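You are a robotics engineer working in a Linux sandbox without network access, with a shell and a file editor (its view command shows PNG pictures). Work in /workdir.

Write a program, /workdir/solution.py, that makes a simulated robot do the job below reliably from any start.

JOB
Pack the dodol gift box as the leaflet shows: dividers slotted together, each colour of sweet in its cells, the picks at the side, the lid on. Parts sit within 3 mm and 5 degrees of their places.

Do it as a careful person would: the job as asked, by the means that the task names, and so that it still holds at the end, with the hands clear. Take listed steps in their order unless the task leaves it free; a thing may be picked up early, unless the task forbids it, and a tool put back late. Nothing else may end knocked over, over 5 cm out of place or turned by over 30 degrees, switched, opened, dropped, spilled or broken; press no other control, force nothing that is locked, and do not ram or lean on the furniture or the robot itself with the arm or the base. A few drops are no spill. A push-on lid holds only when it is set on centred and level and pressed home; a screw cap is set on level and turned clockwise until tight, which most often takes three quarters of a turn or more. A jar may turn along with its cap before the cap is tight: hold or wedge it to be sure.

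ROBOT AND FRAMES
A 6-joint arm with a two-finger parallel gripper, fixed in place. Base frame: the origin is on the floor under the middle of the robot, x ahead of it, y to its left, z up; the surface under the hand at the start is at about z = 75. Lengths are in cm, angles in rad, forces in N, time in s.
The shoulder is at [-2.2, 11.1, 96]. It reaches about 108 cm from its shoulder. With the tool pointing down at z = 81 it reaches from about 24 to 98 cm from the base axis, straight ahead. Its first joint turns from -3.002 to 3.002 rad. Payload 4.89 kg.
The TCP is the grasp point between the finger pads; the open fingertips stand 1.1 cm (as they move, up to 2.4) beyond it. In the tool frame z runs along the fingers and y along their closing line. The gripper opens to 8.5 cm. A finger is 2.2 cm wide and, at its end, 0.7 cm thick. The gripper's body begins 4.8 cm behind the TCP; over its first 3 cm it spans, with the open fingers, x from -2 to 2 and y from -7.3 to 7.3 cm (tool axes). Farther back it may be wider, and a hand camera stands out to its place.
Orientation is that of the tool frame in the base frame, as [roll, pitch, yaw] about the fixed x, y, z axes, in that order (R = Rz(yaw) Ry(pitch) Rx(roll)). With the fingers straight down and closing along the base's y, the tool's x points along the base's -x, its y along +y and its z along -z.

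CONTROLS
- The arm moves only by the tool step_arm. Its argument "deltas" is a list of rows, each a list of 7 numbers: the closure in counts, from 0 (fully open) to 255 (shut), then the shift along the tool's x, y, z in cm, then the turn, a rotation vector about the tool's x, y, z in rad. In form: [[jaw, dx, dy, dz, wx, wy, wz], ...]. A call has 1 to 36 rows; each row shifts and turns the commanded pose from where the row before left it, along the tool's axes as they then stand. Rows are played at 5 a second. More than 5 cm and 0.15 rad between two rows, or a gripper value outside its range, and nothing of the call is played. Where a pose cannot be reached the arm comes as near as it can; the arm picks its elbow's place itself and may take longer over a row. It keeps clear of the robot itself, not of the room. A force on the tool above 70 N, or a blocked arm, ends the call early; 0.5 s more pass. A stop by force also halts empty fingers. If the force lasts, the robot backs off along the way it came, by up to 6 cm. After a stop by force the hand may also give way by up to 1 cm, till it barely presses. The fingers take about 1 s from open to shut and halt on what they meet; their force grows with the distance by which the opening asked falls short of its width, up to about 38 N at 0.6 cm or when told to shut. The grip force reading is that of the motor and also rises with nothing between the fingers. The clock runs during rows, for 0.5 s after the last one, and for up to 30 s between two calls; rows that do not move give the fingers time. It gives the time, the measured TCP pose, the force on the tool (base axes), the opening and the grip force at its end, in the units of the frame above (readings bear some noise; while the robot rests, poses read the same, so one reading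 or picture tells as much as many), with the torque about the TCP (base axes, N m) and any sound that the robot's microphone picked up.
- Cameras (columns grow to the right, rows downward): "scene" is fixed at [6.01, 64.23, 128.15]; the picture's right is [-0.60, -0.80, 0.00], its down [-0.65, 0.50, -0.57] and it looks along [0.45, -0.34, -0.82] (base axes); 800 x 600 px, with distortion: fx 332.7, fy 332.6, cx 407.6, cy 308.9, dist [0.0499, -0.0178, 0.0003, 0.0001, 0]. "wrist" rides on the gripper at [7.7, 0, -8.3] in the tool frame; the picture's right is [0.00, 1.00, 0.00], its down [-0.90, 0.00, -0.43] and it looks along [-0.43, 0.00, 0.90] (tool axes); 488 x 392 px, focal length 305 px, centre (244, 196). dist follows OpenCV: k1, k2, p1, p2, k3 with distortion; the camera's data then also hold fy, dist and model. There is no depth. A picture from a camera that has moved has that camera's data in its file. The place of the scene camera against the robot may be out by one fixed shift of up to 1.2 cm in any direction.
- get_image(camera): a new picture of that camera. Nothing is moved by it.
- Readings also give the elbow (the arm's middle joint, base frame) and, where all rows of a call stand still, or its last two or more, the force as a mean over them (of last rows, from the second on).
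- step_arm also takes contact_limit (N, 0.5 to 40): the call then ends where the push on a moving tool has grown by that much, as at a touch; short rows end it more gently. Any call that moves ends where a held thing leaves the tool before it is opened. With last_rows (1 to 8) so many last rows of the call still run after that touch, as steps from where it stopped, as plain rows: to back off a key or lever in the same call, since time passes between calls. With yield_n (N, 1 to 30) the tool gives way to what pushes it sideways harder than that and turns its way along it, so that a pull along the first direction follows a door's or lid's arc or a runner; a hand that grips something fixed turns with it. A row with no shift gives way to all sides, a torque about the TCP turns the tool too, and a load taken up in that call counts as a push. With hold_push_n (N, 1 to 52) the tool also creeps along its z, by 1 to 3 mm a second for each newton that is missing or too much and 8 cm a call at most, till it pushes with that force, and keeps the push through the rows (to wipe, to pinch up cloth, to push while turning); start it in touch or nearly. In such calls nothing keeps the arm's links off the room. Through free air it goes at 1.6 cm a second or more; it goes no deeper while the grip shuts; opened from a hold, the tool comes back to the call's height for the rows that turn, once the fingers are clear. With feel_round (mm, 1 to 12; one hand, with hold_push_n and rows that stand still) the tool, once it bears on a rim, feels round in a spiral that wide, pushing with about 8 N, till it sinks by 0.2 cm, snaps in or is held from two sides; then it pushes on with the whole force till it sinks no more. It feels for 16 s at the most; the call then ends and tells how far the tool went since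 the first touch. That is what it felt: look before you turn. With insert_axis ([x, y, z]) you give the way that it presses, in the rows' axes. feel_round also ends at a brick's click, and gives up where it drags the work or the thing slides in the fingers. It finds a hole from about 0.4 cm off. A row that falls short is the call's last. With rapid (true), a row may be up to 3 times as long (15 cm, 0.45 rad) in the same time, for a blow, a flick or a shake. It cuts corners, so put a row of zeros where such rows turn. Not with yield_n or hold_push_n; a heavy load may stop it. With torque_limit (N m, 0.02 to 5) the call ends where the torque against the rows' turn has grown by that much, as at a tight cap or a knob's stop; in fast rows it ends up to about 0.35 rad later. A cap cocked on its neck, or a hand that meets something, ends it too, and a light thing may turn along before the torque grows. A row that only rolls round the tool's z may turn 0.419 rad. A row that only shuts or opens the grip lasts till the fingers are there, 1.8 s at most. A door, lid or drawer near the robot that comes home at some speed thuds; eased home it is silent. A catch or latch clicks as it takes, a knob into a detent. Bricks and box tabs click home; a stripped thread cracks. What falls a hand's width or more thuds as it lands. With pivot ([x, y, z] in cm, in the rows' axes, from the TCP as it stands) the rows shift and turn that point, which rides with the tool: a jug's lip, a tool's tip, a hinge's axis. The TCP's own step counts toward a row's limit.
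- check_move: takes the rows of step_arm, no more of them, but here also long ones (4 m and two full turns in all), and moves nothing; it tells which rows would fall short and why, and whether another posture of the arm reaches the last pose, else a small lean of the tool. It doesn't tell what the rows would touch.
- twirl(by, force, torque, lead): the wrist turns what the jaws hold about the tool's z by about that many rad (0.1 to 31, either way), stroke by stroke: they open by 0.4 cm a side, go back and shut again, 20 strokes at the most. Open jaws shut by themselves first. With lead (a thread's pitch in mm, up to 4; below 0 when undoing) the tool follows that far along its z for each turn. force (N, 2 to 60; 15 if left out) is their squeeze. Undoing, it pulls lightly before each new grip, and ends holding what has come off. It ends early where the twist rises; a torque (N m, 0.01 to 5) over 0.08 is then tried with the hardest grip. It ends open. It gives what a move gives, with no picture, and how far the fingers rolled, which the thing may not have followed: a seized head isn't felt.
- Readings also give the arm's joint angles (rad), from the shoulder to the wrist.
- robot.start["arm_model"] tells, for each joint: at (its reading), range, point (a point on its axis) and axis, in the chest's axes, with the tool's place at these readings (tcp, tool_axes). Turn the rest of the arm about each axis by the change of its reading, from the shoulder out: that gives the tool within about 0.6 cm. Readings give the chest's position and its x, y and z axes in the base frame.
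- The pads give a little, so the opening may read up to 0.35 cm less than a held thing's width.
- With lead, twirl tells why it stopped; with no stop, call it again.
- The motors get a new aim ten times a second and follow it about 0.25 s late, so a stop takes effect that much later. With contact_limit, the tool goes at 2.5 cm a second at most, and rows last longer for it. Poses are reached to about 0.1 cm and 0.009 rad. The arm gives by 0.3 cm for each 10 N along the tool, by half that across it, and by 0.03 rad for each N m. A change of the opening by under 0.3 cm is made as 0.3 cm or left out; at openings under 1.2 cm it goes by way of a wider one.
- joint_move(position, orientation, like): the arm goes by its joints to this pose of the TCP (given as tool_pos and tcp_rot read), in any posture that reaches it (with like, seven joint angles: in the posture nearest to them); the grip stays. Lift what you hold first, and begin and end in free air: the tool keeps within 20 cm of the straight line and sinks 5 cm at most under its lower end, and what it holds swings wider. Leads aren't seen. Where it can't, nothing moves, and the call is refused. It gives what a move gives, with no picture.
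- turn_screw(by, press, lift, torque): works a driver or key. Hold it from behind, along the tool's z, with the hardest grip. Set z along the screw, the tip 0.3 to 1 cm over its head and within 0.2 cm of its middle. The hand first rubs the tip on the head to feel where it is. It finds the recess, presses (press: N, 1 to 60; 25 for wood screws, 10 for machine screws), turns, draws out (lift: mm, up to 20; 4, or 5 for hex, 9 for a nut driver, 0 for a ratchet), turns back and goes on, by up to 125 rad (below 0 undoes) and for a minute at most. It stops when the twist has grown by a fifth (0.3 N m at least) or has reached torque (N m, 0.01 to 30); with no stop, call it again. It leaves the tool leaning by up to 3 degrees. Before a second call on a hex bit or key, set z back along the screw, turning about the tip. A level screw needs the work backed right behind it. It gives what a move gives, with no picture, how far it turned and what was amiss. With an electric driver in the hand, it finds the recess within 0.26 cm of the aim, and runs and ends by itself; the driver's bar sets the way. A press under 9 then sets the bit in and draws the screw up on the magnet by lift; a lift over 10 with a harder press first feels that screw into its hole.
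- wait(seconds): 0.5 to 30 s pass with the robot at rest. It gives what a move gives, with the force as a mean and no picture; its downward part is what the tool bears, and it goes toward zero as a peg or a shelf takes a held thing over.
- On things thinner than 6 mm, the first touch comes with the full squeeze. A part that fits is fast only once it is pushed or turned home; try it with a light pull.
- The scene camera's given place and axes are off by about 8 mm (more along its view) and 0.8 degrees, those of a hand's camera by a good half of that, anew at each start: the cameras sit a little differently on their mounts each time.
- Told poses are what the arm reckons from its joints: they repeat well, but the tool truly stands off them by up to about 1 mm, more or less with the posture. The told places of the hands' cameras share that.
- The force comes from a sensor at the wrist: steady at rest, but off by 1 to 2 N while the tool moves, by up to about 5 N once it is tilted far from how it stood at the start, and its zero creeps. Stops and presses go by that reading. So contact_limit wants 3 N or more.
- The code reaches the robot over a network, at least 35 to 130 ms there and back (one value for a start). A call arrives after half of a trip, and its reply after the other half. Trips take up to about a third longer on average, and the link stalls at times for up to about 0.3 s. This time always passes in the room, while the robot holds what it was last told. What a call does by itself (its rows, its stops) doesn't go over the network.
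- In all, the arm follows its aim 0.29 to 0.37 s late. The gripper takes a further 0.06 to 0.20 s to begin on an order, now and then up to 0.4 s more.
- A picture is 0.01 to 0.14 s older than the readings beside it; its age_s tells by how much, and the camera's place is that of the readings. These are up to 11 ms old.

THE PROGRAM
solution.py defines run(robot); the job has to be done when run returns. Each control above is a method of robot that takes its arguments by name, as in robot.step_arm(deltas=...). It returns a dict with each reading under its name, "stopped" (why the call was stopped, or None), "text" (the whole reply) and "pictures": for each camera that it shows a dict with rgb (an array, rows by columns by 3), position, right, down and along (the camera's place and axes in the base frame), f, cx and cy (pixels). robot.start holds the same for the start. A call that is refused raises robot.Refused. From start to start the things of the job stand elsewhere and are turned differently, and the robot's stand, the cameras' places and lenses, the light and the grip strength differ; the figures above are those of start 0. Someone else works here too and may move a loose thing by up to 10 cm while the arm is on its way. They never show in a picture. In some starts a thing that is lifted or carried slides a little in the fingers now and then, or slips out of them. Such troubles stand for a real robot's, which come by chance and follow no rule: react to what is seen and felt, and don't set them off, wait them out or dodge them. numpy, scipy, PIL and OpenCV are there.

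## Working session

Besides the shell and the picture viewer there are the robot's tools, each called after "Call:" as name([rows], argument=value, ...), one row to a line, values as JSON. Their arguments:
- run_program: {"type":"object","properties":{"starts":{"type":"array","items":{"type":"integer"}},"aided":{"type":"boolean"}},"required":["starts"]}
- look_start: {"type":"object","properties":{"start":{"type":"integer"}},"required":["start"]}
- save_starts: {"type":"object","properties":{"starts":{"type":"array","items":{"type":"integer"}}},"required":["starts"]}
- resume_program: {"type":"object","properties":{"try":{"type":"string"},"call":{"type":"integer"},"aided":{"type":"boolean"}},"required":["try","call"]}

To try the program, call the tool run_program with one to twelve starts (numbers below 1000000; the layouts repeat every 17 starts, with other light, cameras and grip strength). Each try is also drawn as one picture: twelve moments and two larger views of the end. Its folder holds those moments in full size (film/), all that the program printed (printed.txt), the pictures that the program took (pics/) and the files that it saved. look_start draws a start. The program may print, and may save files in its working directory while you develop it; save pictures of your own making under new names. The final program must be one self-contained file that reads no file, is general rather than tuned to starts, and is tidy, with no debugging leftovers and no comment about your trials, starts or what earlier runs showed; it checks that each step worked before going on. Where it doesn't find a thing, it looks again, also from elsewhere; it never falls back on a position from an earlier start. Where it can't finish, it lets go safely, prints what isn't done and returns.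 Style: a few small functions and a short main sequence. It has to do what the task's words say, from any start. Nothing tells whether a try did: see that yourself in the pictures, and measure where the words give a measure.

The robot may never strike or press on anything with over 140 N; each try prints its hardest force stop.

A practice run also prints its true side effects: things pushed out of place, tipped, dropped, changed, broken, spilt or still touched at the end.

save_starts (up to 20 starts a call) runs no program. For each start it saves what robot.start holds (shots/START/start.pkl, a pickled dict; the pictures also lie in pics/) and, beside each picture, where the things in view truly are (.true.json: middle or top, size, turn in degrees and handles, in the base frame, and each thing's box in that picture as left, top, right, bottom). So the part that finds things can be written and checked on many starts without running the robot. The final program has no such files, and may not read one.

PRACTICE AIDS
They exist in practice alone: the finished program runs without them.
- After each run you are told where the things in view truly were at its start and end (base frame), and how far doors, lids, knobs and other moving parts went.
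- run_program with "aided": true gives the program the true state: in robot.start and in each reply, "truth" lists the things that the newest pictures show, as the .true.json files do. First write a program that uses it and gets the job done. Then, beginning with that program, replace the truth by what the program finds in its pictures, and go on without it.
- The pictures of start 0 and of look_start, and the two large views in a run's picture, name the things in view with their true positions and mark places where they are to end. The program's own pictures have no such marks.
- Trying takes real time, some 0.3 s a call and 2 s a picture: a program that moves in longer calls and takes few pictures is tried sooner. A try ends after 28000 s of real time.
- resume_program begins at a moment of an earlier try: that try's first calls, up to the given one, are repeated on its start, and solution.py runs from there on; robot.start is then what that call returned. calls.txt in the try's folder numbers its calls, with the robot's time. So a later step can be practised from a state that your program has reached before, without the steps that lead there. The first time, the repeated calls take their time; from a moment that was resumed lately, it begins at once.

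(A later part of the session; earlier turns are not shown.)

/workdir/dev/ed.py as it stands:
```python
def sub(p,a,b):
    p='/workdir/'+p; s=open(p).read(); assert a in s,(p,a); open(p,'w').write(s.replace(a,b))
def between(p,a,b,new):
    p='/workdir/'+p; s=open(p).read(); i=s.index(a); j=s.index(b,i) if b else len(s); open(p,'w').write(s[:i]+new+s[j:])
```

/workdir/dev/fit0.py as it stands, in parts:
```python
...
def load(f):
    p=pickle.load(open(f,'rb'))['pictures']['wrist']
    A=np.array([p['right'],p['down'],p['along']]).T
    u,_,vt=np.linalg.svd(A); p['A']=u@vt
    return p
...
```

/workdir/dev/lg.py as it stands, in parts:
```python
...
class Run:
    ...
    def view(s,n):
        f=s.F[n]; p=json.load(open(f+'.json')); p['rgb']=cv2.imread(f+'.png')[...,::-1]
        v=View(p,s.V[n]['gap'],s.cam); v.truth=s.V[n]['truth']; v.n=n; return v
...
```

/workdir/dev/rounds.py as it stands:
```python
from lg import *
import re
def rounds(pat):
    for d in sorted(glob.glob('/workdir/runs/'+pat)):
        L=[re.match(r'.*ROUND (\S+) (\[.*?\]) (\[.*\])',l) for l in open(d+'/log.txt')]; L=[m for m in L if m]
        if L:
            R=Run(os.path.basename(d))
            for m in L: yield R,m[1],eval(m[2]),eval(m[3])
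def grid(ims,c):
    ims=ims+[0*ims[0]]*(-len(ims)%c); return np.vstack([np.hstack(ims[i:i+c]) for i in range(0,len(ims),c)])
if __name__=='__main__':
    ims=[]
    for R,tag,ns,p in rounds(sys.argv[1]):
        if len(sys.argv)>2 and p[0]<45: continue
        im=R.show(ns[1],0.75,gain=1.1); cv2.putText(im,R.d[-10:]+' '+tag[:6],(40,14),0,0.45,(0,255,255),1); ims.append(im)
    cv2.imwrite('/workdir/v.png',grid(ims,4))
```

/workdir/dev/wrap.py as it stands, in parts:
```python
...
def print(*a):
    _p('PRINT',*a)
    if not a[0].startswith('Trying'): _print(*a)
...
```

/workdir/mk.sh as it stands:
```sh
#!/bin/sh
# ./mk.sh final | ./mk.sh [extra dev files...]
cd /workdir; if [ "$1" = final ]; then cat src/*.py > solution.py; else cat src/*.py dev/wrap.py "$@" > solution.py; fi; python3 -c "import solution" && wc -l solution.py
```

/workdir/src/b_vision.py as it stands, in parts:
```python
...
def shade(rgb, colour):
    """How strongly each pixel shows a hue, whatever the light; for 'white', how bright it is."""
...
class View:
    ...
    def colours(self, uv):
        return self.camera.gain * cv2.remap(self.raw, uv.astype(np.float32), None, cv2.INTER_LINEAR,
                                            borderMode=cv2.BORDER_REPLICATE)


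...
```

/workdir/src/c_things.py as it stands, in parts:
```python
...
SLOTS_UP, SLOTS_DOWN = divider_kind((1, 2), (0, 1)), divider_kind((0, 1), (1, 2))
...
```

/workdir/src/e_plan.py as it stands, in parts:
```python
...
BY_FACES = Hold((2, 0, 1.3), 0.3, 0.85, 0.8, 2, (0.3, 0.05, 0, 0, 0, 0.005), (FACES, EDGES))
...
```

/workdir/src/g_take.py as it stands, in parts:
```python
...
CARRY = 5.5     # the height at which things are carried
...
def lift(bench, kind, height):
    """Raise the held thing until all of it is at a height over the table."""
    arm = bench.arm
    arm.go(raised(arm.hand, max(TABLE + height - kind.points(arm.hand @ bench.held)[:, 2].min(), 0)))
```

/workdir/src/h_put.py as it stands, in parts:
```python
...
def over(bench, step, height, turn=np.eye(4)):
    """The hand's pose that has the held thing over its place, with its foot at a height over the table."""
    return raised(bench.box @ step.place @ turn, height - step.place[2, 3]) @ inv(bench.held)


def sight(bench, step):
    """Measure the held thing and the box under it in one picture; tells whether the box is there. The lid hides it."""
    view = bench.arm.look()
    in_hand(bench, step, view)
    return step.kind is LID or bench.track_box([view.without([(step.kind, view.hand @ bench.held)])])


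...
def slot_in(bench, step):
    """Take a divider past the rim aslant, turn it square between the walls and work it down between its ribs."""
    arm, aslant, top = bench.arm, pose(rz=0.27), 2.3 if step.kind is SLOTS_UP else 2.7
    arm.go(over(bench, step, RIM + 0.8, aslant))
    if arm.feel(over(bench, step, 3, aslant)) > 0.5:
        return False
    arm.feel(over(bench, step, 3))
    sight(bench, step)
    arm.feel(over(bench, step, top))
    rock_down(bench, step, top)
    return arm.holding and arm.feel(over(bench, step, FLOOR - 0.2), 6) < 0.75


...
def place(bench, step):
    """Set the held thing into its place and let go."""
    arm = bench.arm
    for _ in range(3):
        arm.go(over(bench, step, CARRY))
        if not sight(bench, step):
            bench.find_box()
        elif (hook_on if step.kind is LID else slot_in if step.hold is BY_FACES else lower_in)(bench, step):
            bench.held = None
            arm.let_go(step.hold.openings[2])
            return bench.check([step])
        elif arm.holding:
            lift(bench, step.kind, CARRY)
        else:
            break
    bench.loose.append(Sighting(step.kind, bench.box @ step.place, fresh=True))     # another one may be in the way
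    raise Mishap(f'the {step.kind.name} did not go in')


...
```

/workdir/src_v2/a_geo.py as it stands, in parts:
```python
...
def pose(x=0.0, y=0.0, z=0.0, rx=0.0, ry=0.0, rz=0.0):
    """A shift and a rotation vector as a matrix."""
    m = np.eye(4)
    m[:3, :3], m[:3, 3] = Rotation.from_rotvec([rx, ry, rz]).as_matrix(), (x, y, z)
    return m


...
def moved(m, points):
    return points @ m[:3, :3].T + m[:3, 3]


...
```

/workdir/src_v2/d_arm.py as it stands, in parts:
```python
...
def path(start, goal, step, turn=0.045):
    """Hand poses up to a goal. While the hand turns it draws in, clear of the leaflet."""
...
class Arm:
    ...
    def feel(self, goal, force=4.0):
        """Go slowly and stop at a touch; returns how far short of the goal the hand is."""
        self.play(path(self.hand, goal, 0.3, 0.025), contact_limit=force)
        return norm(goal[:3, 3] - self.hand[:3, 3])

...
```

View /workdir/v.png

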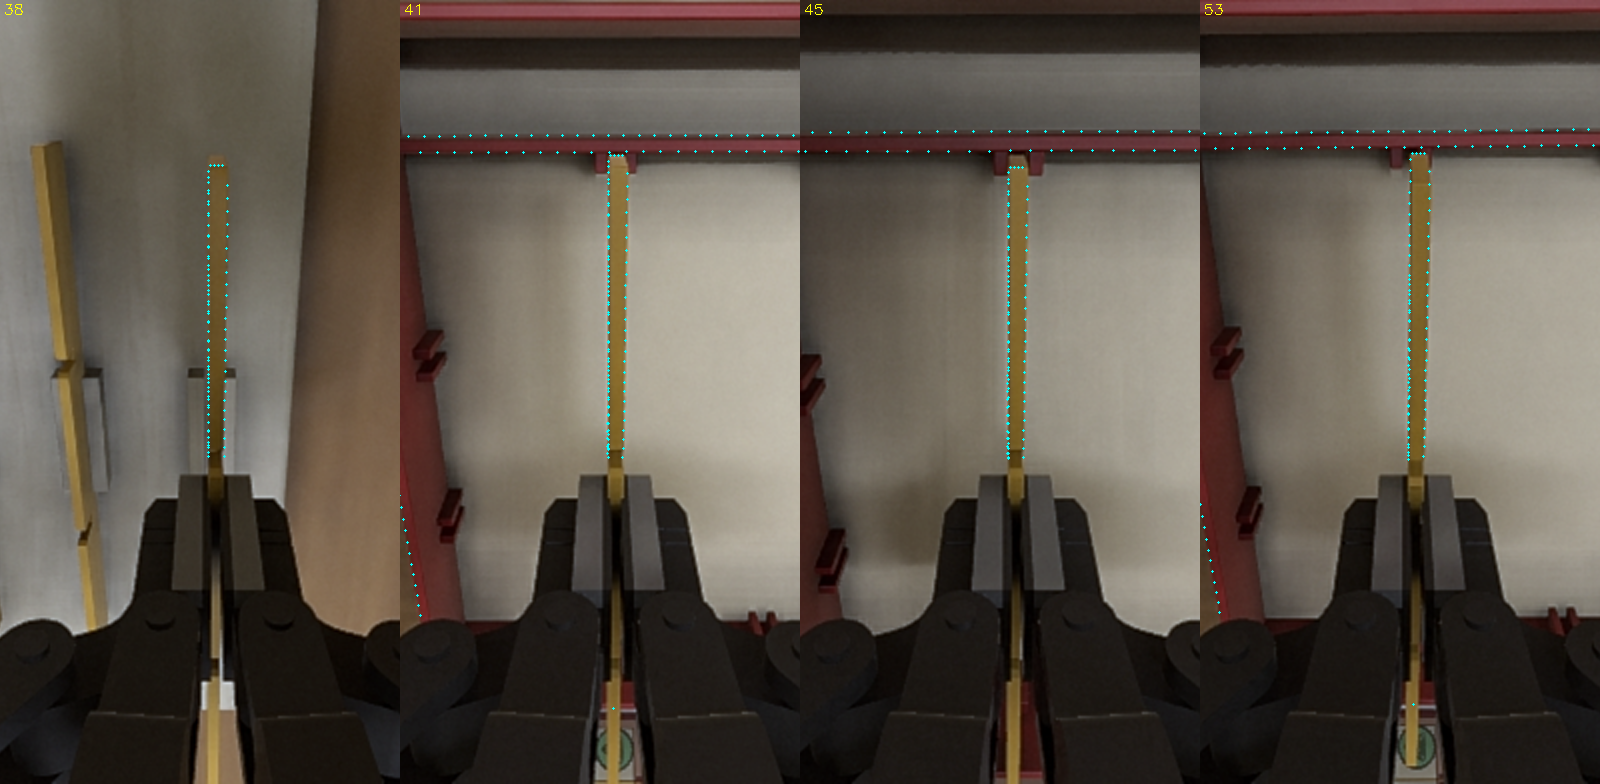

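```bash
cd /workdir/dev && cat > t36.py <<'EOF'
from rounds import *
rows=[]
for d in sorted(glob.glob('/workdir/runs/03[3]_*')+glob.glob('/workdir/runs/02[36]_*')):
    L=pickle.load(open(d+'/log.pkl','rb')); V={v['n']:v for v in L['views']}; s=''
    for e in L['ev']:
        if e['by']=='in_hand' and e['name'] in('up','down'):
            v=V[e['views'][-1]]; T=[t for t in v['truth'] or [] if t['name'].startswith('slotted')]
            if not T: continue
            c=moved(e['at'],np.array([0,0,1.])); q=min(T,key=lambda q:norm(c-q['centre']))
            if norm(c-q['centre'])>2: continue
            h=v['hand']; err=(c-q['centre'])@h[:3,:3]; tr=moved(inv(h),np.array(q['centre'])); tl=min(q['tilt'],180-q['tilt'])
            s+=f" [{e['n']} e{err[0]:.2f} x{tr[0]:.2f} z{tr[2]:.2f}"+(f' T{tl}' if tl>1 else '')+']'
    print(os.path.basename(d),s)
EOF
python3 t36.py | cut -c1-700
```

```text
023_start0  [38 e-0.07 x0.96 z-2.26] [41 e-0.09 x0.99 z-2.26] [45 e-0.14 x1.05 z-2.34] [81 e-0.07 x1.02 z-2.34] [84 e-0.18 x1.11 z-2.27] [88 e-0.13 x1.05 z-2.24] [124 e-0.09 x1.07 z-2.32]
023_start1  [38 e-0.09 x0.87 z-2.29] [41 e-0.15 x0.92 z-2.21] [45 e-0.05 x0.83 z-2.30] [79 e-0.02 x0.80 z-2.22] [81 e-0.10 x0.85 z-2.23] [85 e-0.13 x0.89 z-2.23] [121 e-0.07 x0.85 z-2.28] [124 e-0.06 x0.83 z-2.25] [128 e-0.07 x0.84 z-2.22] [165 e-0.06 x0.75 z-2.23] [167 e-0.11 x0.78 z-2.28] [171 e-0.07 x0.75 z-2.27]
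023_start2  [38 e0.10 x0.79 z-2.18] [40 e-0.12 x0.88 z-2.18] [44 e-0.03 x0.92 z-2.18] [80 e0.04 x0.90 z-2.33] [82 e-0.17 x0.99 z-2.30] [86 e-0.08 x0.94 z-2.29] [122 e0.05 x0.86 z-2.27] [124 e-0.08 x0.84 z-2.60] [128 e0.04 x0.87 z-2.57] [165 e0.05 x0.78 z-2.29] [167 e0.07 x0.74 z-2.28] [171 e0.04 x0.79 z-2.33]
023_start5  [38 e0.05 x0.74 z-2.27] [41 e-0.03 x0.77 z-2.25] [45 e-0.04 x0.79 z-2.21] [81 e0.07 x0.62 z-2.29] [84 e-0.07 x0.73 z-2.25] [88 e-0.03 x0.70 z-2.21] [124 e0.10 x0.63 z-2.35] [127 e-0.05 x0.75 z-2.35] [131 e-0.09 x0.83 z-2.34] [168 e0.07 x0.64 z-2.35] [171 e-0.04 x0.71 z-2.26] [175 e0.03 x0.69 z-2.31]
023_start6  [38 e0.00 x0.99 z-2.28 T2] [41 e0.04 x0.90 z-2.26] [45 e-0.04 x0.99 z-2.26] [81 e0.02 x0.93 z-2.24] [84 e0.06 x0.85 z-2.23] [88 e0.05 x0.86 z-2.18] [124 e-0.00 x1.05 z-2.25 T2] [147 e0.02 x0.91 z-2.03 T31] [150 e0.09 x0.84 z-2.04] [154 e0.12 x0.81 z-2.11] [191 e0.00 x0.92 z-2.27] [194 e0.07 x0.83 z-2.26] [198 e0.08 x0.83 z-2.26]
023_start9  [38 e0.09 x1.00 z-2.36] [41 e-0.05 x1.01 z-2.39] [45 e0.13 x0.96 z-2.32] [81 e0.19 x0.90 z-2.22] [84 e0.01 x0.95 z-2.28] [88 e0.00 x0.96 z-2.23] [124 e0.21 x0.85 z-2.33] [127 e0.15 x0.78 z-2.32] [131 e0.19 x0.74 z-2.34] [168 e0.13 x0.90 z-2.27] [171 e0.19 x0.70 z-2.27] [175 e0.16 x0.73 z-2.25]
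026_start12  [38 e0.11 x0.60 z-2.42] [62 e0.07 x0.73 z-2.22] [86 e0.14 x0.58 z-2.58 T2] [89 e-0.03 x0.64 z-2.59] [93 e-0.07 x0.70 z-2.51] [129 e0.06 x0.71 z-2.43] [132 e-0.09 x0.74 z-2.38] [136 e0.03 x0.72 z-2.41] [172 e0.07 x0.70 z-2.38] [196 e0.14 x0.64 z-2.32] [199 e0.02 x0.64 z-2.38] [203 e0.07 x0.72 z-2.38] [240 e0.17 x0.67 z-2.42] [264 e0.09 x0.64 z-2.44 T2] [267 e0.00 x0.60 z-2.41] [271 e0.14 x0.59 z-2.46]
026_start13  [60 e0.01 x0.99 z-2.24] [84 e0.02 x0.94 z-2.19] [87 e0.15 x0.71 z-2.18] [91 e0.17 x0.77 z-2.22] [127 e0.04 x0.85 z-2.31] [246 e0.11 x0.80 z-2.33] [248 e0.09 x0.75 z-2.34] [252 e0.19 x0.71 z-2.26] [288 e-0.01 x0.98 z-2.29] [338 e0.11 x0.77 z-2.36 T3] [340 e-0.05 x0.87 z-2.41] [344 e0.02 x0.83 z-2.40] [382 e-0.02 x1.04 z-2.24] [432 e0.09 x0.73 z-2.32 T4] [434 e-0.09 x0.88 z-2.26] [438 e-0.00 x0.84 z-2.27]
026_start14  [38 e-0.15 x1.18 z-2.23] [41 e-0.01 x1.03 z-2.28] [45 e-0.00 x1.02 z-2.26] [81 e-0.16 x1.19 z-2.24] [84 e-0.03 x1.06 z-2.21] [88 e-0.01 x1.03 z-2.23] [124 e-0.18 x1.15 z-2.27] [149 e-0.19 x1.04 z-2.32 T4] [151 e-0.16 x1.03 z-2.38] [155 e-0.15 x1.01 z-2.32] [192 e-0.13 x1.06 z-2.26] [216 e-0.17 x1.13 z-2.23] [219 e-0.16 x1.12 z-2.24] [223 e-0.21 x1.17 z-2.24]
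026_start15  [60 e0.01 x0.85 z-2.19] [63 e0.04 x0.80 z-2.15] [67 e-0.01 x0.84 z-2.23] [103 e0.03 x0.75 z-2.19] [105 e0.00 x0.77 z-2.22] [109 e0.07 x0.72 z-2.25] [145 e0.03 x0.80 z-2.22] [169 e0.00 x0.72 z-2.19] [171 e0.09 x0.63 z-2.11] [175 e0.09 x0.62 z-2.21] [212 e0.05 x0.66 z-2.18] [237 e0.05 x0.70 z-2.21 T9] [261 e0.11 x0.68 z-2.19 T9] [263 e0.05 x0.73 z-2.23] [267 e0.08 x0.70 z-2.20]
026_start16  [38 e0.01 x0.83 z-2.35] [40 e0.06 x0.78 z-2.32] [44 e0.08 x0.75 z-2.27] [80 e-0.02 x0.89 z-2.30 T2] [83 e0.08 x0.81 z-2.24] [87 e0.07 x0.81 z-2.29] [123 e-0.04 x0.84 z-2.37] [126 e0.03 x0.77 z-2.36] [130 e-0.04 x0.83 z-2.31] [167 e0.06 x0.83 z-2.21] [298 e0.12 x0.76 z-2.36] [323 e0.00 x0.91 z-2.12] [325 e0.01 x0.86 z-2.11] [329 e-0.03 x0.93 z-2.12]
026_start3  [38 e0.02 x0.61 z-2.28] [62 e-0.01 x0.68 z-2.35 T2] [65 e-0.17 x0.84 z-2.34] [69 e-0.16 x0.83 z-2.32] [105 e-0.02 x0.69 z-2.26] [130 e-0.11 x0.95 z-2.24 T7] [154 e-0.12 x0.99 z-2.36] [156 e-0.17 x1.03 z-2.45] [160 e-0.11 x0.98 z-2.44] [196 e0.01 x0.63 z-2.33] [199 e0.05 x0.59 z-2.34] [203 e-0.02 x0.66 z-2.36] [249 e-0.00 x0.69 z-2.22] [327 e-0.13 x0.93 z-2.27] [330 e0.04 x0.75 z-2.36] [334 e0.03 x0.76 z-2.32]
026_start6  [38 e-0.02 x1.01 z-2.25 T2] [41 e0.08 x0.86 z-2.17] [45 e0.09 x0.86 z-2.22] [81 e0.02 x1.02 z-2.29] [106 e-0.01 x0.92 z-2.26 T5] [183 e0.15 x0.59 z-2.29] [185 e-0.04 x0.76 z-2.27] [189 e0.01 x0.72 z-2.27] [225 e0.01 x0.95 z-2.29] [228 e0.13 x0.77 z-2.25] [232 e0.14 x0.80 z-2.26] [269 e0.04 x0.95 z-2.24] [272 e0.08 x0.85 z-2.19] [276 e0.13 x0.82 z-2.23]
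026_start8  [38 e0.07 x0.93 z-2.24] [116 e-0.11 x0.95 z-2.18] [118 e-0.12 x0.93 z-2.25] [122 e-0.17 x0.97 z-2.20] [158 e0.03 x0.87 z-2.23] [253 e-0.18 x0.89 z-2.29] [278 e-0.05 x0.82 z-2.24 T7] [280 e-0.15 x0.90 z-2.33] [284 e-0.17 x0.92 z-2.37] [320 e0.08 x0.83 z-2.23] [453 e-0.07 x0.88 z-2.23] [455 e-0.10 x0.82 z-2.18] [459 e-0.05 x0.85 z-2.27] [496 e0.12 x0.84 z-2.18] [499 e-0.12 x0.94 z-2.15] [503 e0.02 x0.96 z-2.18]
033_start100  [38 e0.12 x0.77 z-2.30] [41 e0.07 x0.83 z-2.30] [45 e0.06 x0.83 z-2.28] [81 e0.04 x0.85 z-2.30] [83 e0.03 x0.87 z-2.27] [87 e0.10 x0.80 z-2.32] [123 e0.05 x0.78 z-2.20] [126 e0.06 x0.77 z-2.18] [130 e0.13 x0.70 z-2.20] [167 e0.07 x0.78 z-2.29] [169 e0.07 x0.79 z-2.36] [173 e0.11 x0.74 z-2.27]
033_start101  [38 e0.05 x0.90 z-2.23] [40 e0.10 x0.81 z-2.23] [44 e0.11 x0.84 z-2.26] [80 e0.05 x0.78 z-2.28] [83 e0.01 x0.78 z-2.29] [87 e0.03 x0.78 z-2.29] [123 e0.10 x0.81 z-2.11] [126 e-0.07 x0.89 z-2.48 T2] [130 e0.11 x0.82 z-2.49 T2] [188 e0.07 x0.75 z-2.18] [191 e0.00 x0.76 z-2.28] [195 e0.04 x0.78 z-2.29]
033_start102  [38 e-0.04 x0.98 z-2.18] [41 e0.04 x0.91 z-2.18] [45 e-0.03 x0.98 z-2.22] [81 e-0.02 x0.98 z-2.11] [84 e-0.02 x0.98 z-2.13] [88 e0.01 x0.96 z-2.24] [124 e0.01 x1.09 z-2.28] [127 e0.09 x1.00 z-2.20] [131 e0.04 x1.04 z-2.22] [168 e0.00 x0.97 z-2.25] [170 e0.03 x0.95 z-2.31] [174 e0.05 x0.92 z-2.24]
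033_start103  [38 e0.02 x0.87 z-2.28] [41 e0.11 x0.77 z-2.31] [45 e0.12 x0.75 z-2.28] [81 e0.01 x0.84 z-2.27] [83 e0.08 x0.77 z-2.32] [87 e0.08 x0.76 z-2.26] [123 e0.03 x0.83 z-2.32] [126 e-0.00 x0.87 z-2.29] [130 e0.00 x0.85 z-2.30] [167 e-0.01 x0.94 z-2.31] [170 e-0.05 x0.96 z-2.33] [174 e0.03 x0.89 z-2.34]
033_start104  [38 e0.04 x0.62 z-2.29] [40 e0.00 x0.65 z-2.30] [44 e0.05 x0.62 z-2.30] [80 e0.18 x0.57 z-2.30] [82 e-0.02 x0.75 z-2.35] [86 e-0.01 x0.72 z-2.31] [122 e0.18 x0.53 z-2.25] [124 e0.14 x0.56 z-2.28] [128 e0.11 x0.57 z-2.21] [165 e0.06 x0.68 z-2.18] [167 e0.09 x0.63 z-2.21] [171 e0.11 x0.64 z-2.20]
033_start105  [38 e0.10 x0.97 z-2.29] [41 e0.01 x0.88 z-2.38] [45 e0.21 x0.88 z-2.35] [53 e0.07 x0.79 z-2.45 T7] [57 e0.02 x0.84 z-2.47 T7] [65 e0.09 x0.77 z-2.46 T7] [69 e0.07 x0.78 z-2.47 T7] [111 e0.05 x0.80 z-2.39] [113 e0.05 x0.80 z-2.41] [117 e0.07 x0.78 z-2.41] [153 e0.10 x0.96 z-2.34] [226 e0.05 x0.97 z-2.27 T10] [229 e0.09 x0.77 z-2.34] [233 e0.17 x0.83 z-2.36] [241 e0.03 x0.82 z-2.40 T7] [245 e0.08 x0.77 z-2.39 T7] [253 e0.10 x0.74 z-2.42 T7] [257 e0.06 x0.78 z-2.35 T7] [293 e0.01 x0.70 z-2.22] [295 e0.01 x0.69 z-2.24] [299 e0.20 x0.68 z-2.18] [335 e0.05 x1.01 z-2.34] [338 e-0.10 x0.98 z-2.31] [342 e-0.05 x1.01 z-2.31] [379 e0.10 x1.04 z-2.32 T2] [382 e-0.15 x1.11 z-2.39] [386 e0.0
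033_start106  [38 e0.04 x0.99 z-2.27] [41 e0.12 x0.85 z-2.32] [45 e0.14 x0.86 z-2.29] [81 e0.11 x0.87 z-2.33] [84 e0.10 x0.81 z-2.40] [88 e0.18 x0.80 z-2.33] [124 e0.09 x0.94 z-2.32] [127 e0.01 x0.91 z-2.56] [131 e0.05 x0.91 z-2.59] [168 e0.11 x0.96 z-2.31] [171 e0.01 x0.96 z-2.27] [175 e0.09 x0.94 z-2.29]
033_start107  [38 e0.08 x0.59 z-2.35] [41 e-0.02 x0.68 z-2.36] [45 e-0.00 x0.67 z-2.36] [81 e0.10 x0.57 z-2.47] [84 e-0.08 x0.74 z-2.39] [88 e-0.00 x0.66 z-2.41] [124 e0.10 x0.51 z-2.43] [126 e0.11 x0.51 z-2.40] [130 e0.16 x0.45 z-2.41] [167 e0.16 x0.54 z-2.37] [170 e0.11 x0.59 z-2.36] [174 e0.10 x0.60 z-2.35]
033_start108  [38 e0.12 x0.64 z-2.38 T2] [41 e0.21 x0.56 z-2.30] [45 e0.22 x0.56 z-2.38] [81 e0.14 x0.71 z-2.29] [84 e0.24 x0.61 z-2.24] [88 e0.16 x0.69 z-2.35] [124 e0.12 x0.82 z-2.20] [127 e-0.01 x0.93 z-2.24] [131 e0.05 x0.88 z-2.23] [168 e0.23 x0.59 z-2.23] [171 e0.09 x0.73 z-2.31] [175 e0.02 x0.80 z-2.28]
```

```bash
cd /workdir/dev && cat > t37.py <<'EOF'
from rounds import *
R=Run('033_start105')
for n in (38,41,45):
    v=R.view(n); print(n)
    for r in range(72,90):
        c=v.colours(np.array([[[252.5,r]]]))[0,0]; print('  ',r,np.round(c),round(float(shade(c,'gold')),2))
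EOF
python3 t37.py
```

```text
38
   72 [91. 86. 72.] 0.14
   73 [92. 87. 73.] 0.15
   74 [92. 86. 73.] 0.14
   75 [92. 86. 73.] 0.14
   76 [94. 85. 70.] 0.15
   77 [100.  87.  66.] 0.2
   78 [110.  92.  65.] 0.27
   79 [112.  90.  59.] 0.32
   80 [111.  88.  55.] 0.36
   81 [111.  88.  55.] 0.37
   82 [111.  88.  52.] 0.42
   83 [98. 74. 33.] 0.66
   84 [103.  78.  35.] 0.68
   85 [107.  82.  39.] 0.64
   86 [107.  83.  40.] 0.61
   87 [107.  84.  41.] 0.6
   88 [107.  84.  45.] 0.53
   89 [106.  85.  45.] 0.53
41
   72 [103.  52.  54.] 0.0
   73 [103.  52.  55.] 0.0
   74 [104.  53.  55.] 0.0
   75 [88. 40. 39.] 0.0
   76 [58. 17.  3.] 0.0
   77 [93. 64. 40.] 0.2
   78 [150. 126.  95.] 0.21
   79 [148. 121.  82.] 0.3
   80 [147. 119.  78.] 0.33
   81 [147. 119.  77.] 0.35
   82 [145. 117.  72.] 0.4
   83 [137. 108.  59.] 0.52
   84 [143. 117.  66.] 0.52
   85 [142. 117.  64.] 0.55
   86 [140. 115.  62.] 0.56
   87 [142. 116.  64.] 0.55
   88 [143. 116.  62.] 0.58
   89 [142. 116.  62.] 0.56
45
   72 [93. 51. 54.] 0.0
   73 [93. 51. 54.] 0.0
   74 [83. 45. 46.] 0.0
   75 [45. 13.  8.] 0.0
   76 [25.  0.  0.] 0.0
   77 [62. 43. 27.] 0.09
   78 [107.  88.  68.] 0.15
   79 [107.  84.  58.] 0.24
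   80 [107.  83.  56.] 0.27
   81 [107.  83.  54.] 0.31
   82 [107.  82.  47.] 0.43
   83 [117.  93.  51.] 0.52
   84 [132. 109.  63.] 0.49
   85 [131. 106.  59.] 0.52
   86 [131. 106.  57.] 0.55
   87 [131. 106.  57.] 0.55
   88 [129. 104.  56.] 0.56
   89 [130. 106.  57.] 0.56
```

```bash
cd /workdir && PYTHONPATH=dev python3 - <<'EOF'
from ed import *
p='src/h_put.py'
sub(p,'''    arm.feel(over(bench, step, 3))
    sight(bench, step)
    arm.feel(over(bench, step, top))
''','''    for shift in (-0.3, -0.2) if step.kind is SLOTS_UP else (0,):     # the light box gives way till its wall fits the end
        arm.feel(over(bench, step, 3, pose(shift)))
    sight(bench, step)
    bench.held = bench.held @ pose(-(inv(bench.box @ step.place) @ arm.hand @ bench.held)[0, 3])
    arm.feel(over(bench, step, top))
''')
sub(p,'''        elif arm.holding:
            lift(bench, step.kind, CARRY)
''','''        elif arm.holding and step.hold is not BY_FACES:     # a divider that has caught is askew in the fingers
            lift(bench, step.kind, CARRY)
''')
EOF
cat dev/stop4.py dev/only4.py
```

```text
del STEPS[4:]
STEPS[:]=STEPS[:4]
```

```bash
cd /workdir && ./mk.sh && OMP_NUM_THREADS=1 timeout 500 python3 dev/fake.py 0 2>&1 | tail -5
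```

```text
1349 solution.py
CRASH n check_move
    return dict(text='every row is in reach' if wrist_reach(t@FLIP)<92 else 'no')
                                                ^^^^^^^^^^^
NameError: name 'wrist_reach' is not defined
```

```bash
cd /workdir && sed -i 's/wrist_reach(t@FLIP)<92/stretch(t@FLIP)<32.5/' dev/fake.py && OMP_NUM_THREADS=1 timeout 500 python3 dev/fake.py 0 2>&1 | tail -5
```

```text
numpy/_core/fromnumeric.py:3860: RuntimeWarning: Mean of empty slice.
  return _methods._mean(a, axis=axis, dtype=dtype,
numpy/_core/_methods.py:136: RuntimeWarning: invalid value encountered in divide
  ret = um.true_divide(
Not done: lid
```

Call:
run_program(starts=[105,109,110,111,112,113,114,115,116], aided=true)

```text
start 105: the program ran to its end; ended at 1621 s after 908 calls; force stops 0; side effects: none; picture: runs/036_start105/film.png
truly, at the start (base frame, cm): red gift box middle [75.8, 5.9, 77.0], turned 180.0 degrees; slotted card divider middle [56.5, 38.7, 76.8], turned -90.0 degrees; slotted card divider middle [60.5, 38.7, 76.8], turned -90.0 degrees; slotted card divider middle [64.5, 38.7, 76.8], turned -90.0 degrees; slotted card divider middle [68.5, 38.7, 76.8], turned -90.0 degrees; brown soursop sweet middle [82.5, 51.4, 77.3], turned -92.0 degrees; brown soursop sweet middle [74.0, 47.2, 77.3], turned 51.0 degrees; brown soursop sweet middle [60.8, -12.4, 77.3], turned -169.0 degrees; green pandan sweet middle [84.7, 40.5, 77.3], turned -133.0 degrees; green pandan sweet middle [77.6, 39.3, 77.3], turned -169.0 degrees; green pandan sweet middle [54.1, -18.1, 77.3], turned -107.0 degrees; purple yam sweet middle [82.9, 19.9, 76.5], turned 57.0 degrees; purple yam sweet middle [78.6, 30.2, 77.3], turned 93.0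 degrees; purple yam sweet middle [54.7, -31.4, 77.3], turned -67.0 degrees; bamboo pick packet middle [51.0, -7.8, 76.2], turned -67.0 degrees; window lid middle [74.6, -21.1, 77.9], turned -91.0 degrees
truly, at the end (base frame, cm): red gift box middle [76.4, 5.6, 77.0], turned 179.0 degrees; slotted card divider middle [77.6, 2.7, 76.4], turned 179.0 degrees; slotted card divider middle [77.7, 8.3, 76.4], turned 179.0 degrees; slotted card divider middle [74.9, 5.6, 76.4], turned -91.0 degrees; slotted card divider middle [80.5, 5.5, 76.4], turned -92.0 degrees; brown soursop sweet middle [72.1, 11.4, 76.9], turned -61.0 degrees; brown soursop sweet middle [77.6, 5.5, 76.9], turned -59.0 degrees; brown soursop sweet middle [83.4, -0.2, 76.9], turned -178.0 degrees; green pandan sweet middle [83.5, 11.2, 76.9], turned -58.0 degrees; green pandan sweet middle [71.9, 5.7, 76.9], turned 59.0 degrees; green pandan sweet middle [77.5, -0.2, 76.9], turned 178.0 degrees; purple yam sweet middle [77.9, 11.1, 76.9], turned -179.0 degrees; purple yam sweet middle [83.5, 5.4, 76.9], turned 56.0 degrees; purple yam sweet middle [71.8, 0.0, 76.9], turned 60.0 degrees; bamboo pick packet middle [68.0, 5.7, 76.2], turned 89.0 degrees; window lid middle [76.3, 5.5, 79.5], turned -1.0 degrees
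The box is packed.

start 109: the program ran to its end; ended at 1557 s after 872 calls; force stops 0; side effects: none; picture: runs/036_start109/film.png
truly, at the start (base frame, cm): red gift box middle [70.4, 28.9, 77.0], turned -85.0 degrees; slotted card divider middle [56.5, 58.7, 76.8], turned -90.0 degrees; slotted card divider middle [60.5, 58.7, 76.8], turned -90.0 degrees; slotted card divider middle [64.5, 58.7, 76.8], turned -90.0 degrees; slotted card divider middle [68.5, 58.7, 76.8], turned -90.0 degrees; brown soursop sweet middle [83.2, 65.7, 77.3], turned 60.0 degrees; brown soursop sweet middle [76.2, 69.5, 77.3], turned 166.0 degrees; brown soursop sweet middle [59.5, 11.4, 77.3], turned 145.0 degrees; green pandan sweet middle [84.3, 57.7, 77.3], turned -168.0 degrees; green pandan sweet middle [74.0, 58.7, 77.3], turned 98.0 degrees; green pandan sweet middle [59.1, -6.9, 77.3], turned -17.0 degrees; purple yam sweet middle [78.7, 47.2, 77.3], turned -145.0 degrees; purple yam sweet middle [72.4, 44.0, 77.0], turned -74.0 degrees; purple yam sweet middle [61.0, -14.3, 77.3], turned -21.0 degrees; bamboo pick packet middle [47.5, 4.8, 75.8], turned -126.0 degrees; window lid middle [76.3, 0.9, 77.9], turned -94.0 degrees
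truly, at the end (base frame, cm): red gift box middle [71.2, 29.0, 77.0], turned -87.0 degrees; slotted card divider middle [74.0, 30.4, 76.4], turned -87.0 degrees; slotted card divider middle [68.4, 30.1, 76.4], turned -87.0 degrees; slotted card divider middle [71.3, 27.3, 76.4], turned -177.0 degrees; slotted card divider middle [71.0, 33.1, 76.4], turned -177.0 degrees; brown soursop sweet middle [65.8, 24.2, 76.9], turned 36.0 degrees; brown soursop sweet middle [71.2, 30.2, 76.9], turned 152.0 degrees; brown soursop sweet middle [76.5, 36.2, 76.9], turned 153.0 degrees; green pandan sweet middle [65.3, 35.6, 76.9], turned 154.0 degrees; green pandan sweet middle [71.5, 24.5, 76.9], turned 35.0 degrees; green pandan sweet middle [77.0, 30.5, 76.9], turned 34.0 degrees; purple yam sweet middle [65.5, 29.8, 76.9], turned 151.0 degrees; purple yam sweet middle [70.9, 36.0, 76.9], turned -87.0 degrees; purple yam sweet middle [77.2, 24.9, 76.9], turned 35.0 degrees; bamboo pick packet middle [71.6, 20.5, 76.2], turned -177.0 degrees; window lid middle [71.3, 28.9, 79.5], turned -87.0 degrees
The box is packed.

start 110: the program ran to its end; ended at 1576 s after 860 calls; force stops 0; side effects: none; picture: runs/036_start110/film.png
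truly, at the start (base frame, cm): red gift box middle [67.4, 19.1, 77.0], turned 158.0 degrees; slotted card divider middle [51.5, 48.7, 76.8], turned -90.0 degrees; slotted card divider middle [55.5, 48.7, 76.8], turned -90.0 degrees; slotted card divider middle [59.5, 48.7, 76.8], turned -90.0 degrees; slotted card divider middle [63.5, 48.7, 76.8], turned -90.0 degrees; brown soursop sweet middle [79.2, 62.9, 77.1], turned 125.0 degrees; brown soursop sweet middle [69.1, 63.0, 77.1], turned 13.0 degrees; brown soursop sweet middle [56.1, -1.5, 77.3], turned 17.0 degrees; green pandan sweet middle [71.0, 55.1, 77.3], turned 52.0 degrees; green pandan sweet middle [69.0, 48.7, 77.3], turned 98.0 degrees; green pandan sweet middle [55.7, -15.1, 77.3], turned -6.0 degrees; purple yam sweet middle [77.6, 39.8, 77.3], turned 144.0 degrees; purple yam sweet middle [69.0, 40.2, 77.3], turned 145.0 degrees; purple yam sweet middle [48.5, -24.4, 77.0], turned 122.0 degrees; bamboo pick packet middle [43.2, -4.2, 76.3], turned 171.0 degrees; window lid middle [74.3, -16.6, 77.8], turned 94.0 degrees
truly, at the end (base frame, cm): red gift box middle [68.1, 18.8, 77.0], turned 158.0 degrees; slotted card divider middle [68.2, 15.7, 76.4], turned 158.0 degrees; slotted card divider middle [70.3, 20.9, 76.4], turned 158.0 degrees; slotted card divider middle [66.7, 19.4, 76.4], turned -112.0 degrees; slotted card divider middle [71.9, 17.2, 76.4], turned -112.0 degrees; brown soursop sweet middle [66.2, 25.6, 76.9], turned 158.0 degrees; brown soursop sweet middle [69.3, 18.3, 76.9], turned 35.0 degrees; brown soursop sweet middle [72.4, 10.9, 76.9], turned -82.0 degrees; green pandan sweet middle [76.8, 21.4, 76.9], turned 35.0 degrees; green pandan sweet middle [64.0, 20.4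, 76.9], turned 159.0 degrees; green pandan sweet middle [67.1, 13.0, 76.9], turned 38.0 degrees; purple yam sweet middle [71.4, 23.6, 76.9], turned 159.0 degrees; purple yam sweet middle [74.7, 16.1, 76.9], turned 36.0 degrees; purple yam sweet middle [61.8, 15.1, 76.9], turned -82.0 degrees; window lid middle [68.1, 18.8, 79.5], turned 158.0 degrees
The box is packed.

start 111: the program ran to its end; ended at 1428 s after 783 calls; force stops 0; side effects: none; picture: runs/036_start111/film.png
truly, at the start (base frame, cm): red gift box middle [63.8, 13.7, 77.0], turned -93.0 degrees; slotted card divider middle [46.5, 43.7, 76.8], turned -90.0 degrees; slotted card divider middle [50.5, 43.7, 76.8], turned -90.0 degrees; slotted card divider middle [54.5, 43.7, 76.8], turned -90.0 degrees; slotted card divider middle [58.5, 43.7, 76.8], turned -90.0 degrees; brown soursop sweet middle [72.8, 53.3, 77.3], turned -22.0 degrees; brown soursop sweet middle [62.4, 51.2, 77.3], turned 162.0 degrees; brown soursop sweet middle [51.4, -2.0, 77.1], turned 157.0 degrees; green pandan sweet middle [71.0, 43.7, 77.3], turned -43.0 degrees; green pandan sweet middle [64.0, 43.7, 77.3], turned 98.0 degrees; green pandan sweet middle [51.0, -16.2, 77.3], turned -121.0 degrees; purple yam sweet middle [67.9, 34.7, 77.3], turned 104.0 degrees; purple yam sweet middle [61.9, 27.9, 76.5], turned 11.0 degrees; purple yam sweet middle [45.0, -31.0, 76.9], turned 168.0 degrees; bamboo pick packet middle [42.6, -2.9, 76.4], turned 117.0 degrees; window lid middle [65.0, -16.2, 77.9], turned -90.0 degrees
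truly, at the end (base frame, cm): red gift box middle [62.3, 14.0, 77.0], turned -93.0 degrees; slotted card divider middle [65.2, 15.1, 76.4], turned -93.0 degrees; slotted card divider middle [59.6, 15.4, 76.4], turned -93.0 degrees; slotted card divider middle [62.3, 12.4, 76.4], turned 177.0 degrees; slotted card divider middle [62.5, 18.1, 76.4], turned 177.0 degrees; brown soursop sweet middle [56.5, 9.9, 76.9], turned -92.0 degrees; brown soursop sweet middle [62.5, 15.3, 76.9], turned 149.0 degrees; brown soursop sweet middle [68.4, 20.7, 76.9], turned 147.0 degrees; green pandan sweet middle [57.0, 21.1, 76.9], turned -94.0 degrees; green pandan sweet middle [62.2, 9.6, 76.9], turned 31.0 degrees; green pandan sweet middle [68.1, 15.0, 76.9], turned -94.0 degrees; purple yam sweet middle [56.8, 15.5, 76.9], turned 30.0 degrees; purple yam sweet middle [62.6, 20.9, 76.9], turned 30.0 degrees; purple yam sweet middle [67.8, 9.3, 76.9], turned -93.0 degrees; bamboo pick packet middle [62.0, 5.5, 76.2], turned 177.0 degrees; window lid middle [62.3, 14.0, 79.5], turned 88.0 degrees
The box is packed.

start 112: the program ran to its end; ended at 1387 s after 779 calls; force stops 0; side effects: none; picture: runs/036_start112/film.png
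truly, at the start (base frame, cm): red gift box middle [66.9, 11.8, 77.0], turned 13.0 degrees; slotted card divider middle [51.1, 38.1, 76.8], turned -87.0 degrees; slotted card divider middle [55.1, 38.3, 76.8], turned -87.0 degrees; slotted card divider middle [59.1, 38.4, 76.8], turned -87.0 degrees; slotted card divider middle [63.1, 38.6, 76.8], turned -87.0 degrees; brown soursop sweet middle [76.7, 49.1, 77.3], turned 105.0 degrees; brown soursop sweet middle [67.1, 46.8, 77.3], turned -1.0 degrees; brown soursop sweet middle [57.4, -13.4, 77.3], turned -170.0 degrees; green pandan sweet middle [78.3, 41.3, 77.3], turned -82.0 degrees; green pandan sweet middle [69.0, 37.6, 77.3], turned -157.0 degrees; green pandan sweet middle [41.3, -13.1, 76.5], turned -60.0 degrees; purple yam sweet middle [77.2, 26.9, 77.3], turned 60.0 degrees; purple yam sweet middle [69.0, 30.4, 77.3], turned 148.0 degrees; purple yam sweet middle [43.7, -25.0, 76.5], turned -50.0 degrees; bamboo pick packet middle [56.3, -32.5, 76.6], turned -79.0 degrees; window lid middle [71.0, -22.4, 77.9], turned -92.0 degrees
truly, at the end (base frame, cm): red gift box middle [66.1, 10.7, 77.0], turned 11.0 degrees; slotted card divider middle [64.4, 13.2, 76.4], turned -169.0 degrees; slotted card divider middle [65.5, 7.6, 76.4], turned -169.0 degrees; slotted card divider middle [67.8, 11.0, 76.4], turned 101.0 degrees; slotted card divider middle [62.2, 9.9, 76.4], turned 101.0 degrees; brown soursop sweet middle [71.5, 5.9, 76.9], turned 12.0 degrees; brown soursop sweet middle [65.0, 10.5, 76.9], turned -108.0 degrees; brown soursop sweet middle [58.3, 15.0, 76.9], turned 135.0 degrees; green pandan sweet middle [60.4, 3.8, 76.9], turned -112.0 degrees; green pandan sweet middle [70.5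, 11.4, 76.9], turned -110.0 degrees; green pandan sweet middle [63.9, 16.1, 76.9], turned -109.0 degrees; purple yam sweet middle [66.0, 4.9, 76.9], turned 132.0 degrees; purple yam sweet middle [59.4, 9.4, 76.9], turned 134.0 degrees; purple yam sweet middle [69.5, 17.1, 76.9], turned -108.0 degrees; bamboo pick packet middle [74.6, 12.2, 76.2], turned -79.0 degrees; window lid middle [66.2, 10.8, 79.5], turned 11.0 degrees
The box is packed.

start 113: the program ran to its end; ended at 1404 s after 789 calls; force stops 0; side effects: none; picture: runs/036_start113/film.png
truly, at the start (base frame, cm): red gift box middle [59.0, 12.2, 77.0], turned 77.0 degrees; slotted card divider middle [46.5, 43.7, 76.8], turned -90.0 degrees; slotted card divider middle [50.5, 43.7, 76.8], turned -90.0 degrees; slotted card divider middle [54.5, 43.7, 76.8], turned -90.0 degrees; slotted card divider middle [58.5, 43.7, 76.8], turned -90.0 degrees; brown soursop sweet middle [66.7, 51.2, 77.3], turned -34.0 degrees; brown soursop sweet middle [64.0, 58.1, 77.0], turned -93.0 degrees; brown soursop sweet middle [51.0, -7.7, 77.3], turned -168.0 degrees; green pandan sweet middle [73.8, 41.6, 77.3], turned -155.0 degrees; green pandan sweet middle [64.0, 43.7, 77.3], turned 98.0 degrees; green pandan sweet middle [38.5, -15.1, 76.5], turned -91.0 degrees; purple yam sweet middle [73.9, 32.4, 77.3], turned -49.0 degrees; purple yam sweet middle [64.7, 28.4, 76.8], turned -123.0 degrees; purple yam sweet middle [47.8, -30.6, 77.0], turned -24.0 degrees; bamboo pick packet middle [38.0, -1.9, 75.8], turned 37.0 degrees; window lid middle [65.0, -16.2, 77.9], turned -90.0 degrees
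truly, at the end (base frame, cm): red gift box middle [59.5, 12.4, 77.0], turned 78.0 degrees; slotted card divider middle [56.5, 11.8, 76.4], turned -102.0 degrees; slotted card divider middle [62.1, 10.6, 76.4], turned -102.0 degrees; slotted card divider middle [59.9, 14.0, 76.4], turned 168.0 degrees; slotted card divider middle [58.7, 8.4, 76.4], turned 168.0 degrees; brown soursop sweet middle [66.1, 15.6, 76.9], turned -42.0 degrees; brown soursop sweet middle [59.2, 11.2, 76.9], turned -157.0 degrees; brown soursop sweet middle [52.6, 6.9, 76.9], turned -158.0 degrees; green pandan sweet middle [63.6, 4.4, 76.9], turned 79.0 degrees; green pandan sweet middle [60.4, 16.7, 76.9], turned 81.0 degrees; green pandan sweet middle [53.8, 12.4, 76.9], turned -44.0 degrees; purple yam sweet middle [65.0, 10.1, 76.9], turned -41.0 degrees; purple yam sweet middle [58.0, 5.7, 76.9], turned 80.0 degrees; purple yam sweet middle [54.9, 17.9, 76.9], turned -43.0 degrees; bamboo pick packet middle [61.3, 20.7, 76.2], turned -11.0 degrees; window lid middle [59.5, 12.4, 79.5], turned 78.0 degrees
The box is packed.

start 114: the program ran to its end; ended at 1331 s after 773 calls; force stops 0; side effects: none; picture: runs/036_start114/film.png
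truly, at the start (base frame, cm): red gift box middle [60.8, 22.0, 77.0], turned -11.0 degrees; slotted card divider middle [51.7, 57.1, 76.8], turned -96.0 degrees; slotted card divider middle [55.6, 56.7, 76.8], turned -96.0 degrees; slotted card divider middle [59.6, 56.3, 76.8], turned -96.0 degrees; slotted card divider middle [63.6, 55.8, 76.8], turned -96.0 degrees; brown soursop sweet middle [76.9, 62.9, 77.3], turned -96.0 degrees; brown soursop sweet middle [70.0, 63.7, 77.3], turned 45.0 degrees; brown soursop sweet middle [52.2, 7.3, 76.9], turned 135.0 degrees; green pandan sweet middle [78.3, 51.5, 77.3], turned 67.0 degrees; green pandan sweet middle [70.7, 56.9, 77.3], turned -95.0 degrees; green pandan sweet middle [51.0, -7.6, 77.3], turned -116.0 degrees; purple yam sweet middle [76.2, 43.1, 77.3], turned -153.0 degrees; purple yam sweet middle [66.7, 37.8, 76.5], turned -109.0 degrees; purple yam sweet middle [48.4, -18.4, 77.3], turned -31.0 degrees; bamboo pick packet middle [40.7, -9.9, 76.3], turned -145.0 degrees; window lid middle [65.0, -6.5, 77.9], turned -85.0 degrees
truly, at the end (base frame, cm): red gift box middle [60.6, 23.0, 77.0], turned -14.0 degrees; slotted card divider middle [60.0, 26.1, 76.4], turned 166.0 degrees; slotted card divider middle [58.6, 20.6, 76.4], turned 166.0 degrees; slotted card divider middle [62.1, 22.6, 76.4], turned -104.0 degrees; slotted card divider middle [56.6, 24.1, 76.4], turned -104.0 degrees; brown soursop sweet middle [63.5, 16.4, 76.9], turned -16.0 degrees; brown soursop sweet middle [59.5, 23.3, 76.9], turned 106.0 degrees; brown soursop sweet middle [55.1, 30.4, 76.9], turned -136.0 degrees; green pandan sweet middle [52.4, 19.2, 76.9], turned 106.0 degrees; green pandan sweet middle [64.8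, 21.9, 76.9], turned -16.0 degrees; green pandan sweet middle [60.8, 28.9, 76.9], turned -15.0 degrees; purple yam sweet middle [58.0, 17.9, 76.9], turned -133.0 degrees; purple yam sweet middle [54.0, 24.7, 76.9], turned -135.0 degrees; purple yam sweet middle [66.3, 27.5, 76.9], turned 107.0 degrees; bamboo pick packet middle [68.9, 20.9, 76.2], turned -105.0 degrees; window lid middle [60.6, 23.0, 79.5], turned -14.0 degrees
The box is packed.

start 115: the program ran to its end; ended at 1432 s after 802 calls; force stops 0; side effects: none; picture: runs/036_start115/film.png
truly, at the start (base frame, cm): red gift box middle [59.5, 15.7, 77.0], turned -6.0 degrees; slotted card divider middle [47.7, 43.6, 76.8], turned -90.0 degrees; slotted card divider middle [51.7, 43.6, 76.8], turned -90.0 degrees; slotted card divider middle [55.7, 43.6, 76.8], turned -90.0 degrees; slotted card divider middle [59.7, 43.6, 76.8], turned -90.0 degrees; brown soursop sweet middle [75.2, 51.7, 77.3], turned 0.0 degrees; brown soursop sweet middle [65.2, 52.1, 77.3], turned 51.0 degrees; brown soursop sweet middle [51.8, -4.0, 77.3], turned -165.0 degrees; green pandan sweet middle [73.5, 40.5, 77.3], turned -103.0 degrees; green pandan sweet middle [64.1, 42.0, 77.3], turned 152.0 degrees; green pandan sweet middle [53.6, -16.7, 77.3], turned 9.0 degrees; purple yam sweet middle [73.8, 33.3, 77.3], turned 98.0 degrees; purple yam sweet middle [65.2, 31.3, 77.3], turned -60.0 degrees; purple yam sweet middle [51.2, -25.2, 77.3], turned 130.0 degrees; bamboo pick packet middle [44.2, -4.6, 76.5], turned 113.0 degrees; window lid middle [66.2, -11.9, 77.9], turned -87.0 degrees
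truly, at the end (base frame, cm): red gift box middle [57.7, 14.2, 77.0], turned -7.0 degrees; slotted card divider middle [56.8, 17.1, 76.4], turned 173.0 degrees; slotted card divider middle [56.1, 11.5, 76.4], turned 173.0 degrees; slotted card divider middle [59.3, 14.0, 76.4], turned -97.0 degrees; slotted card divider middle [53.6, 14.7, 76.4], turned -97.0 degrees; brown soursop sweet middle [61.4, 8.0, 76.9], turned -8.0 degrees; brown soursop sweet middle [56.5, 14.4, 76.9], turned 115.0 degrees; brown soursop sweet middle [51.5, 20.7, 76.9], turned 116.0 degrees; green pandan sweet middle [50.1, 9.3, 76.9], turned -129.0 degrees; green pandan sweet middle [62.2, 13.5, 76.9], turned -128.0 degrees; green pandan sweet middle [57.2, 20.2, 76.9], turned 115.0 degrees; purple yam sweet middle [55.7, 8.7, 76.9], turned 114.0 degrees; purple yam sweet middle [50.9, 15.1, 76.9], turned -128.0 degrees; purple yam sweet middle [62.8, 19.3, 76.9], turned -128.0 degrees; bamboo pick packet middle [66.4, 13.2, 76.2], turned -97.0 degrees; window lid middle [57.8, 14.2, 79.5], turned -7.0 degrees
The box is packed.

start 116: the program ran to its end; ended at 1551 s after 914 calls; force stops 0; side effects: none; picture: runs/036_start116/film.png
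truly, at the start (base frame, cm): red gift box middle [59.4, 17.9, 77.0], turned -167.0 degrees; slotted card divider middle [46.5, 52.8, 76.8], turned -90.0 degrees; slotted card divider middle [50.5, 52.8, 76.8], turned -90.0 degrees; slotted card divider middle [54.5, 52.8, 76.8], turned -90.0 degrees; slotted card divider middle [58.5, 52.8, 76.8], turned -90.0 degrees; brown soursop sweet middle [71.1, 61.2, 77.3], turned -90.0 degrees; brown soursop sweet middle [64.8, 67.1, 77.0], turned 174.0 degrees; brown soursop sweet middle [50.9, 1.8, 77.3], turned 80.0 degrees; green pandan sweet middle [71.9, 53.6, 77.3], turned -5.0 degrees; green pandan sweet middle [64.0, 58.1, 77.3], turned -7.0 degrees; green pandan sweet middle [40.2, 4.8, 76.5], turned -145.0 degrees; purple yam sweet middle [71.9, 41.0, 77.3], turned 123.0 degrees; purple yam sweet middle [65.6, 39.4, 77.3], turned 14.0 degrees; purple yam sweet middle [37.0, -13.5, 76.5], turned 29.0 degrees; bamboo pick packet middle [46.7, -9.1, 76.6], turned -92.0 degrees; window lid middle [65.9, -9.8, 77.9], turned -92.0 degrees
truly, at the end (base frame, cm): red gift box middle [60.0, 18.4, 77.0], turned -166.0 degrees; slotted card divider middle [61.9, 15.9, 76.4], turned -166.0 degrees; slotted card divider middle [60.6, 21.4, 76.4], turned -166.0 degrees; slotted card divider middle [58.5, 18.0, 76.4], turned -76.0 degrees; slotted card divider middle [64.0, 19.3, 76.4], turned -77.0 degrees; brown soursop sweet middle [54.4, 22.9, 76.9], turned -47.0 degrees; brown soursop sweet middle [61.2, 18.6, 76.9], turned -165.0 degrees; brown soursop sweet middle [68.1, 14.5, 76.9], turned 74.0 degrees; green pandan sweet middle [65.4, 25.6, 76.9], turned 74.0 degrees; green pandan sweet middle [55.6, 17.4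, 76.9], turned 73.0 degrees; green pandan sweet middle [62.5, 13.1, 76.9], turned -46.0 degrees; purple yam sweet middle [59.8, 24.3, 76.9], turned -165.0 degrees; purple yam sweet middle [66.8, 20.0, 76.9], turned -46.0 degrees; purple yam sweet middle [57.1, 11.7, 76.9], turned -43.0 degrees; window lid middle [60.0, 18.3, 79.5], turned 14.0 degrees; gift box parts board middle [60.4, -9.6, 75.4], turned -92.0 degrees
The box is packed.
```

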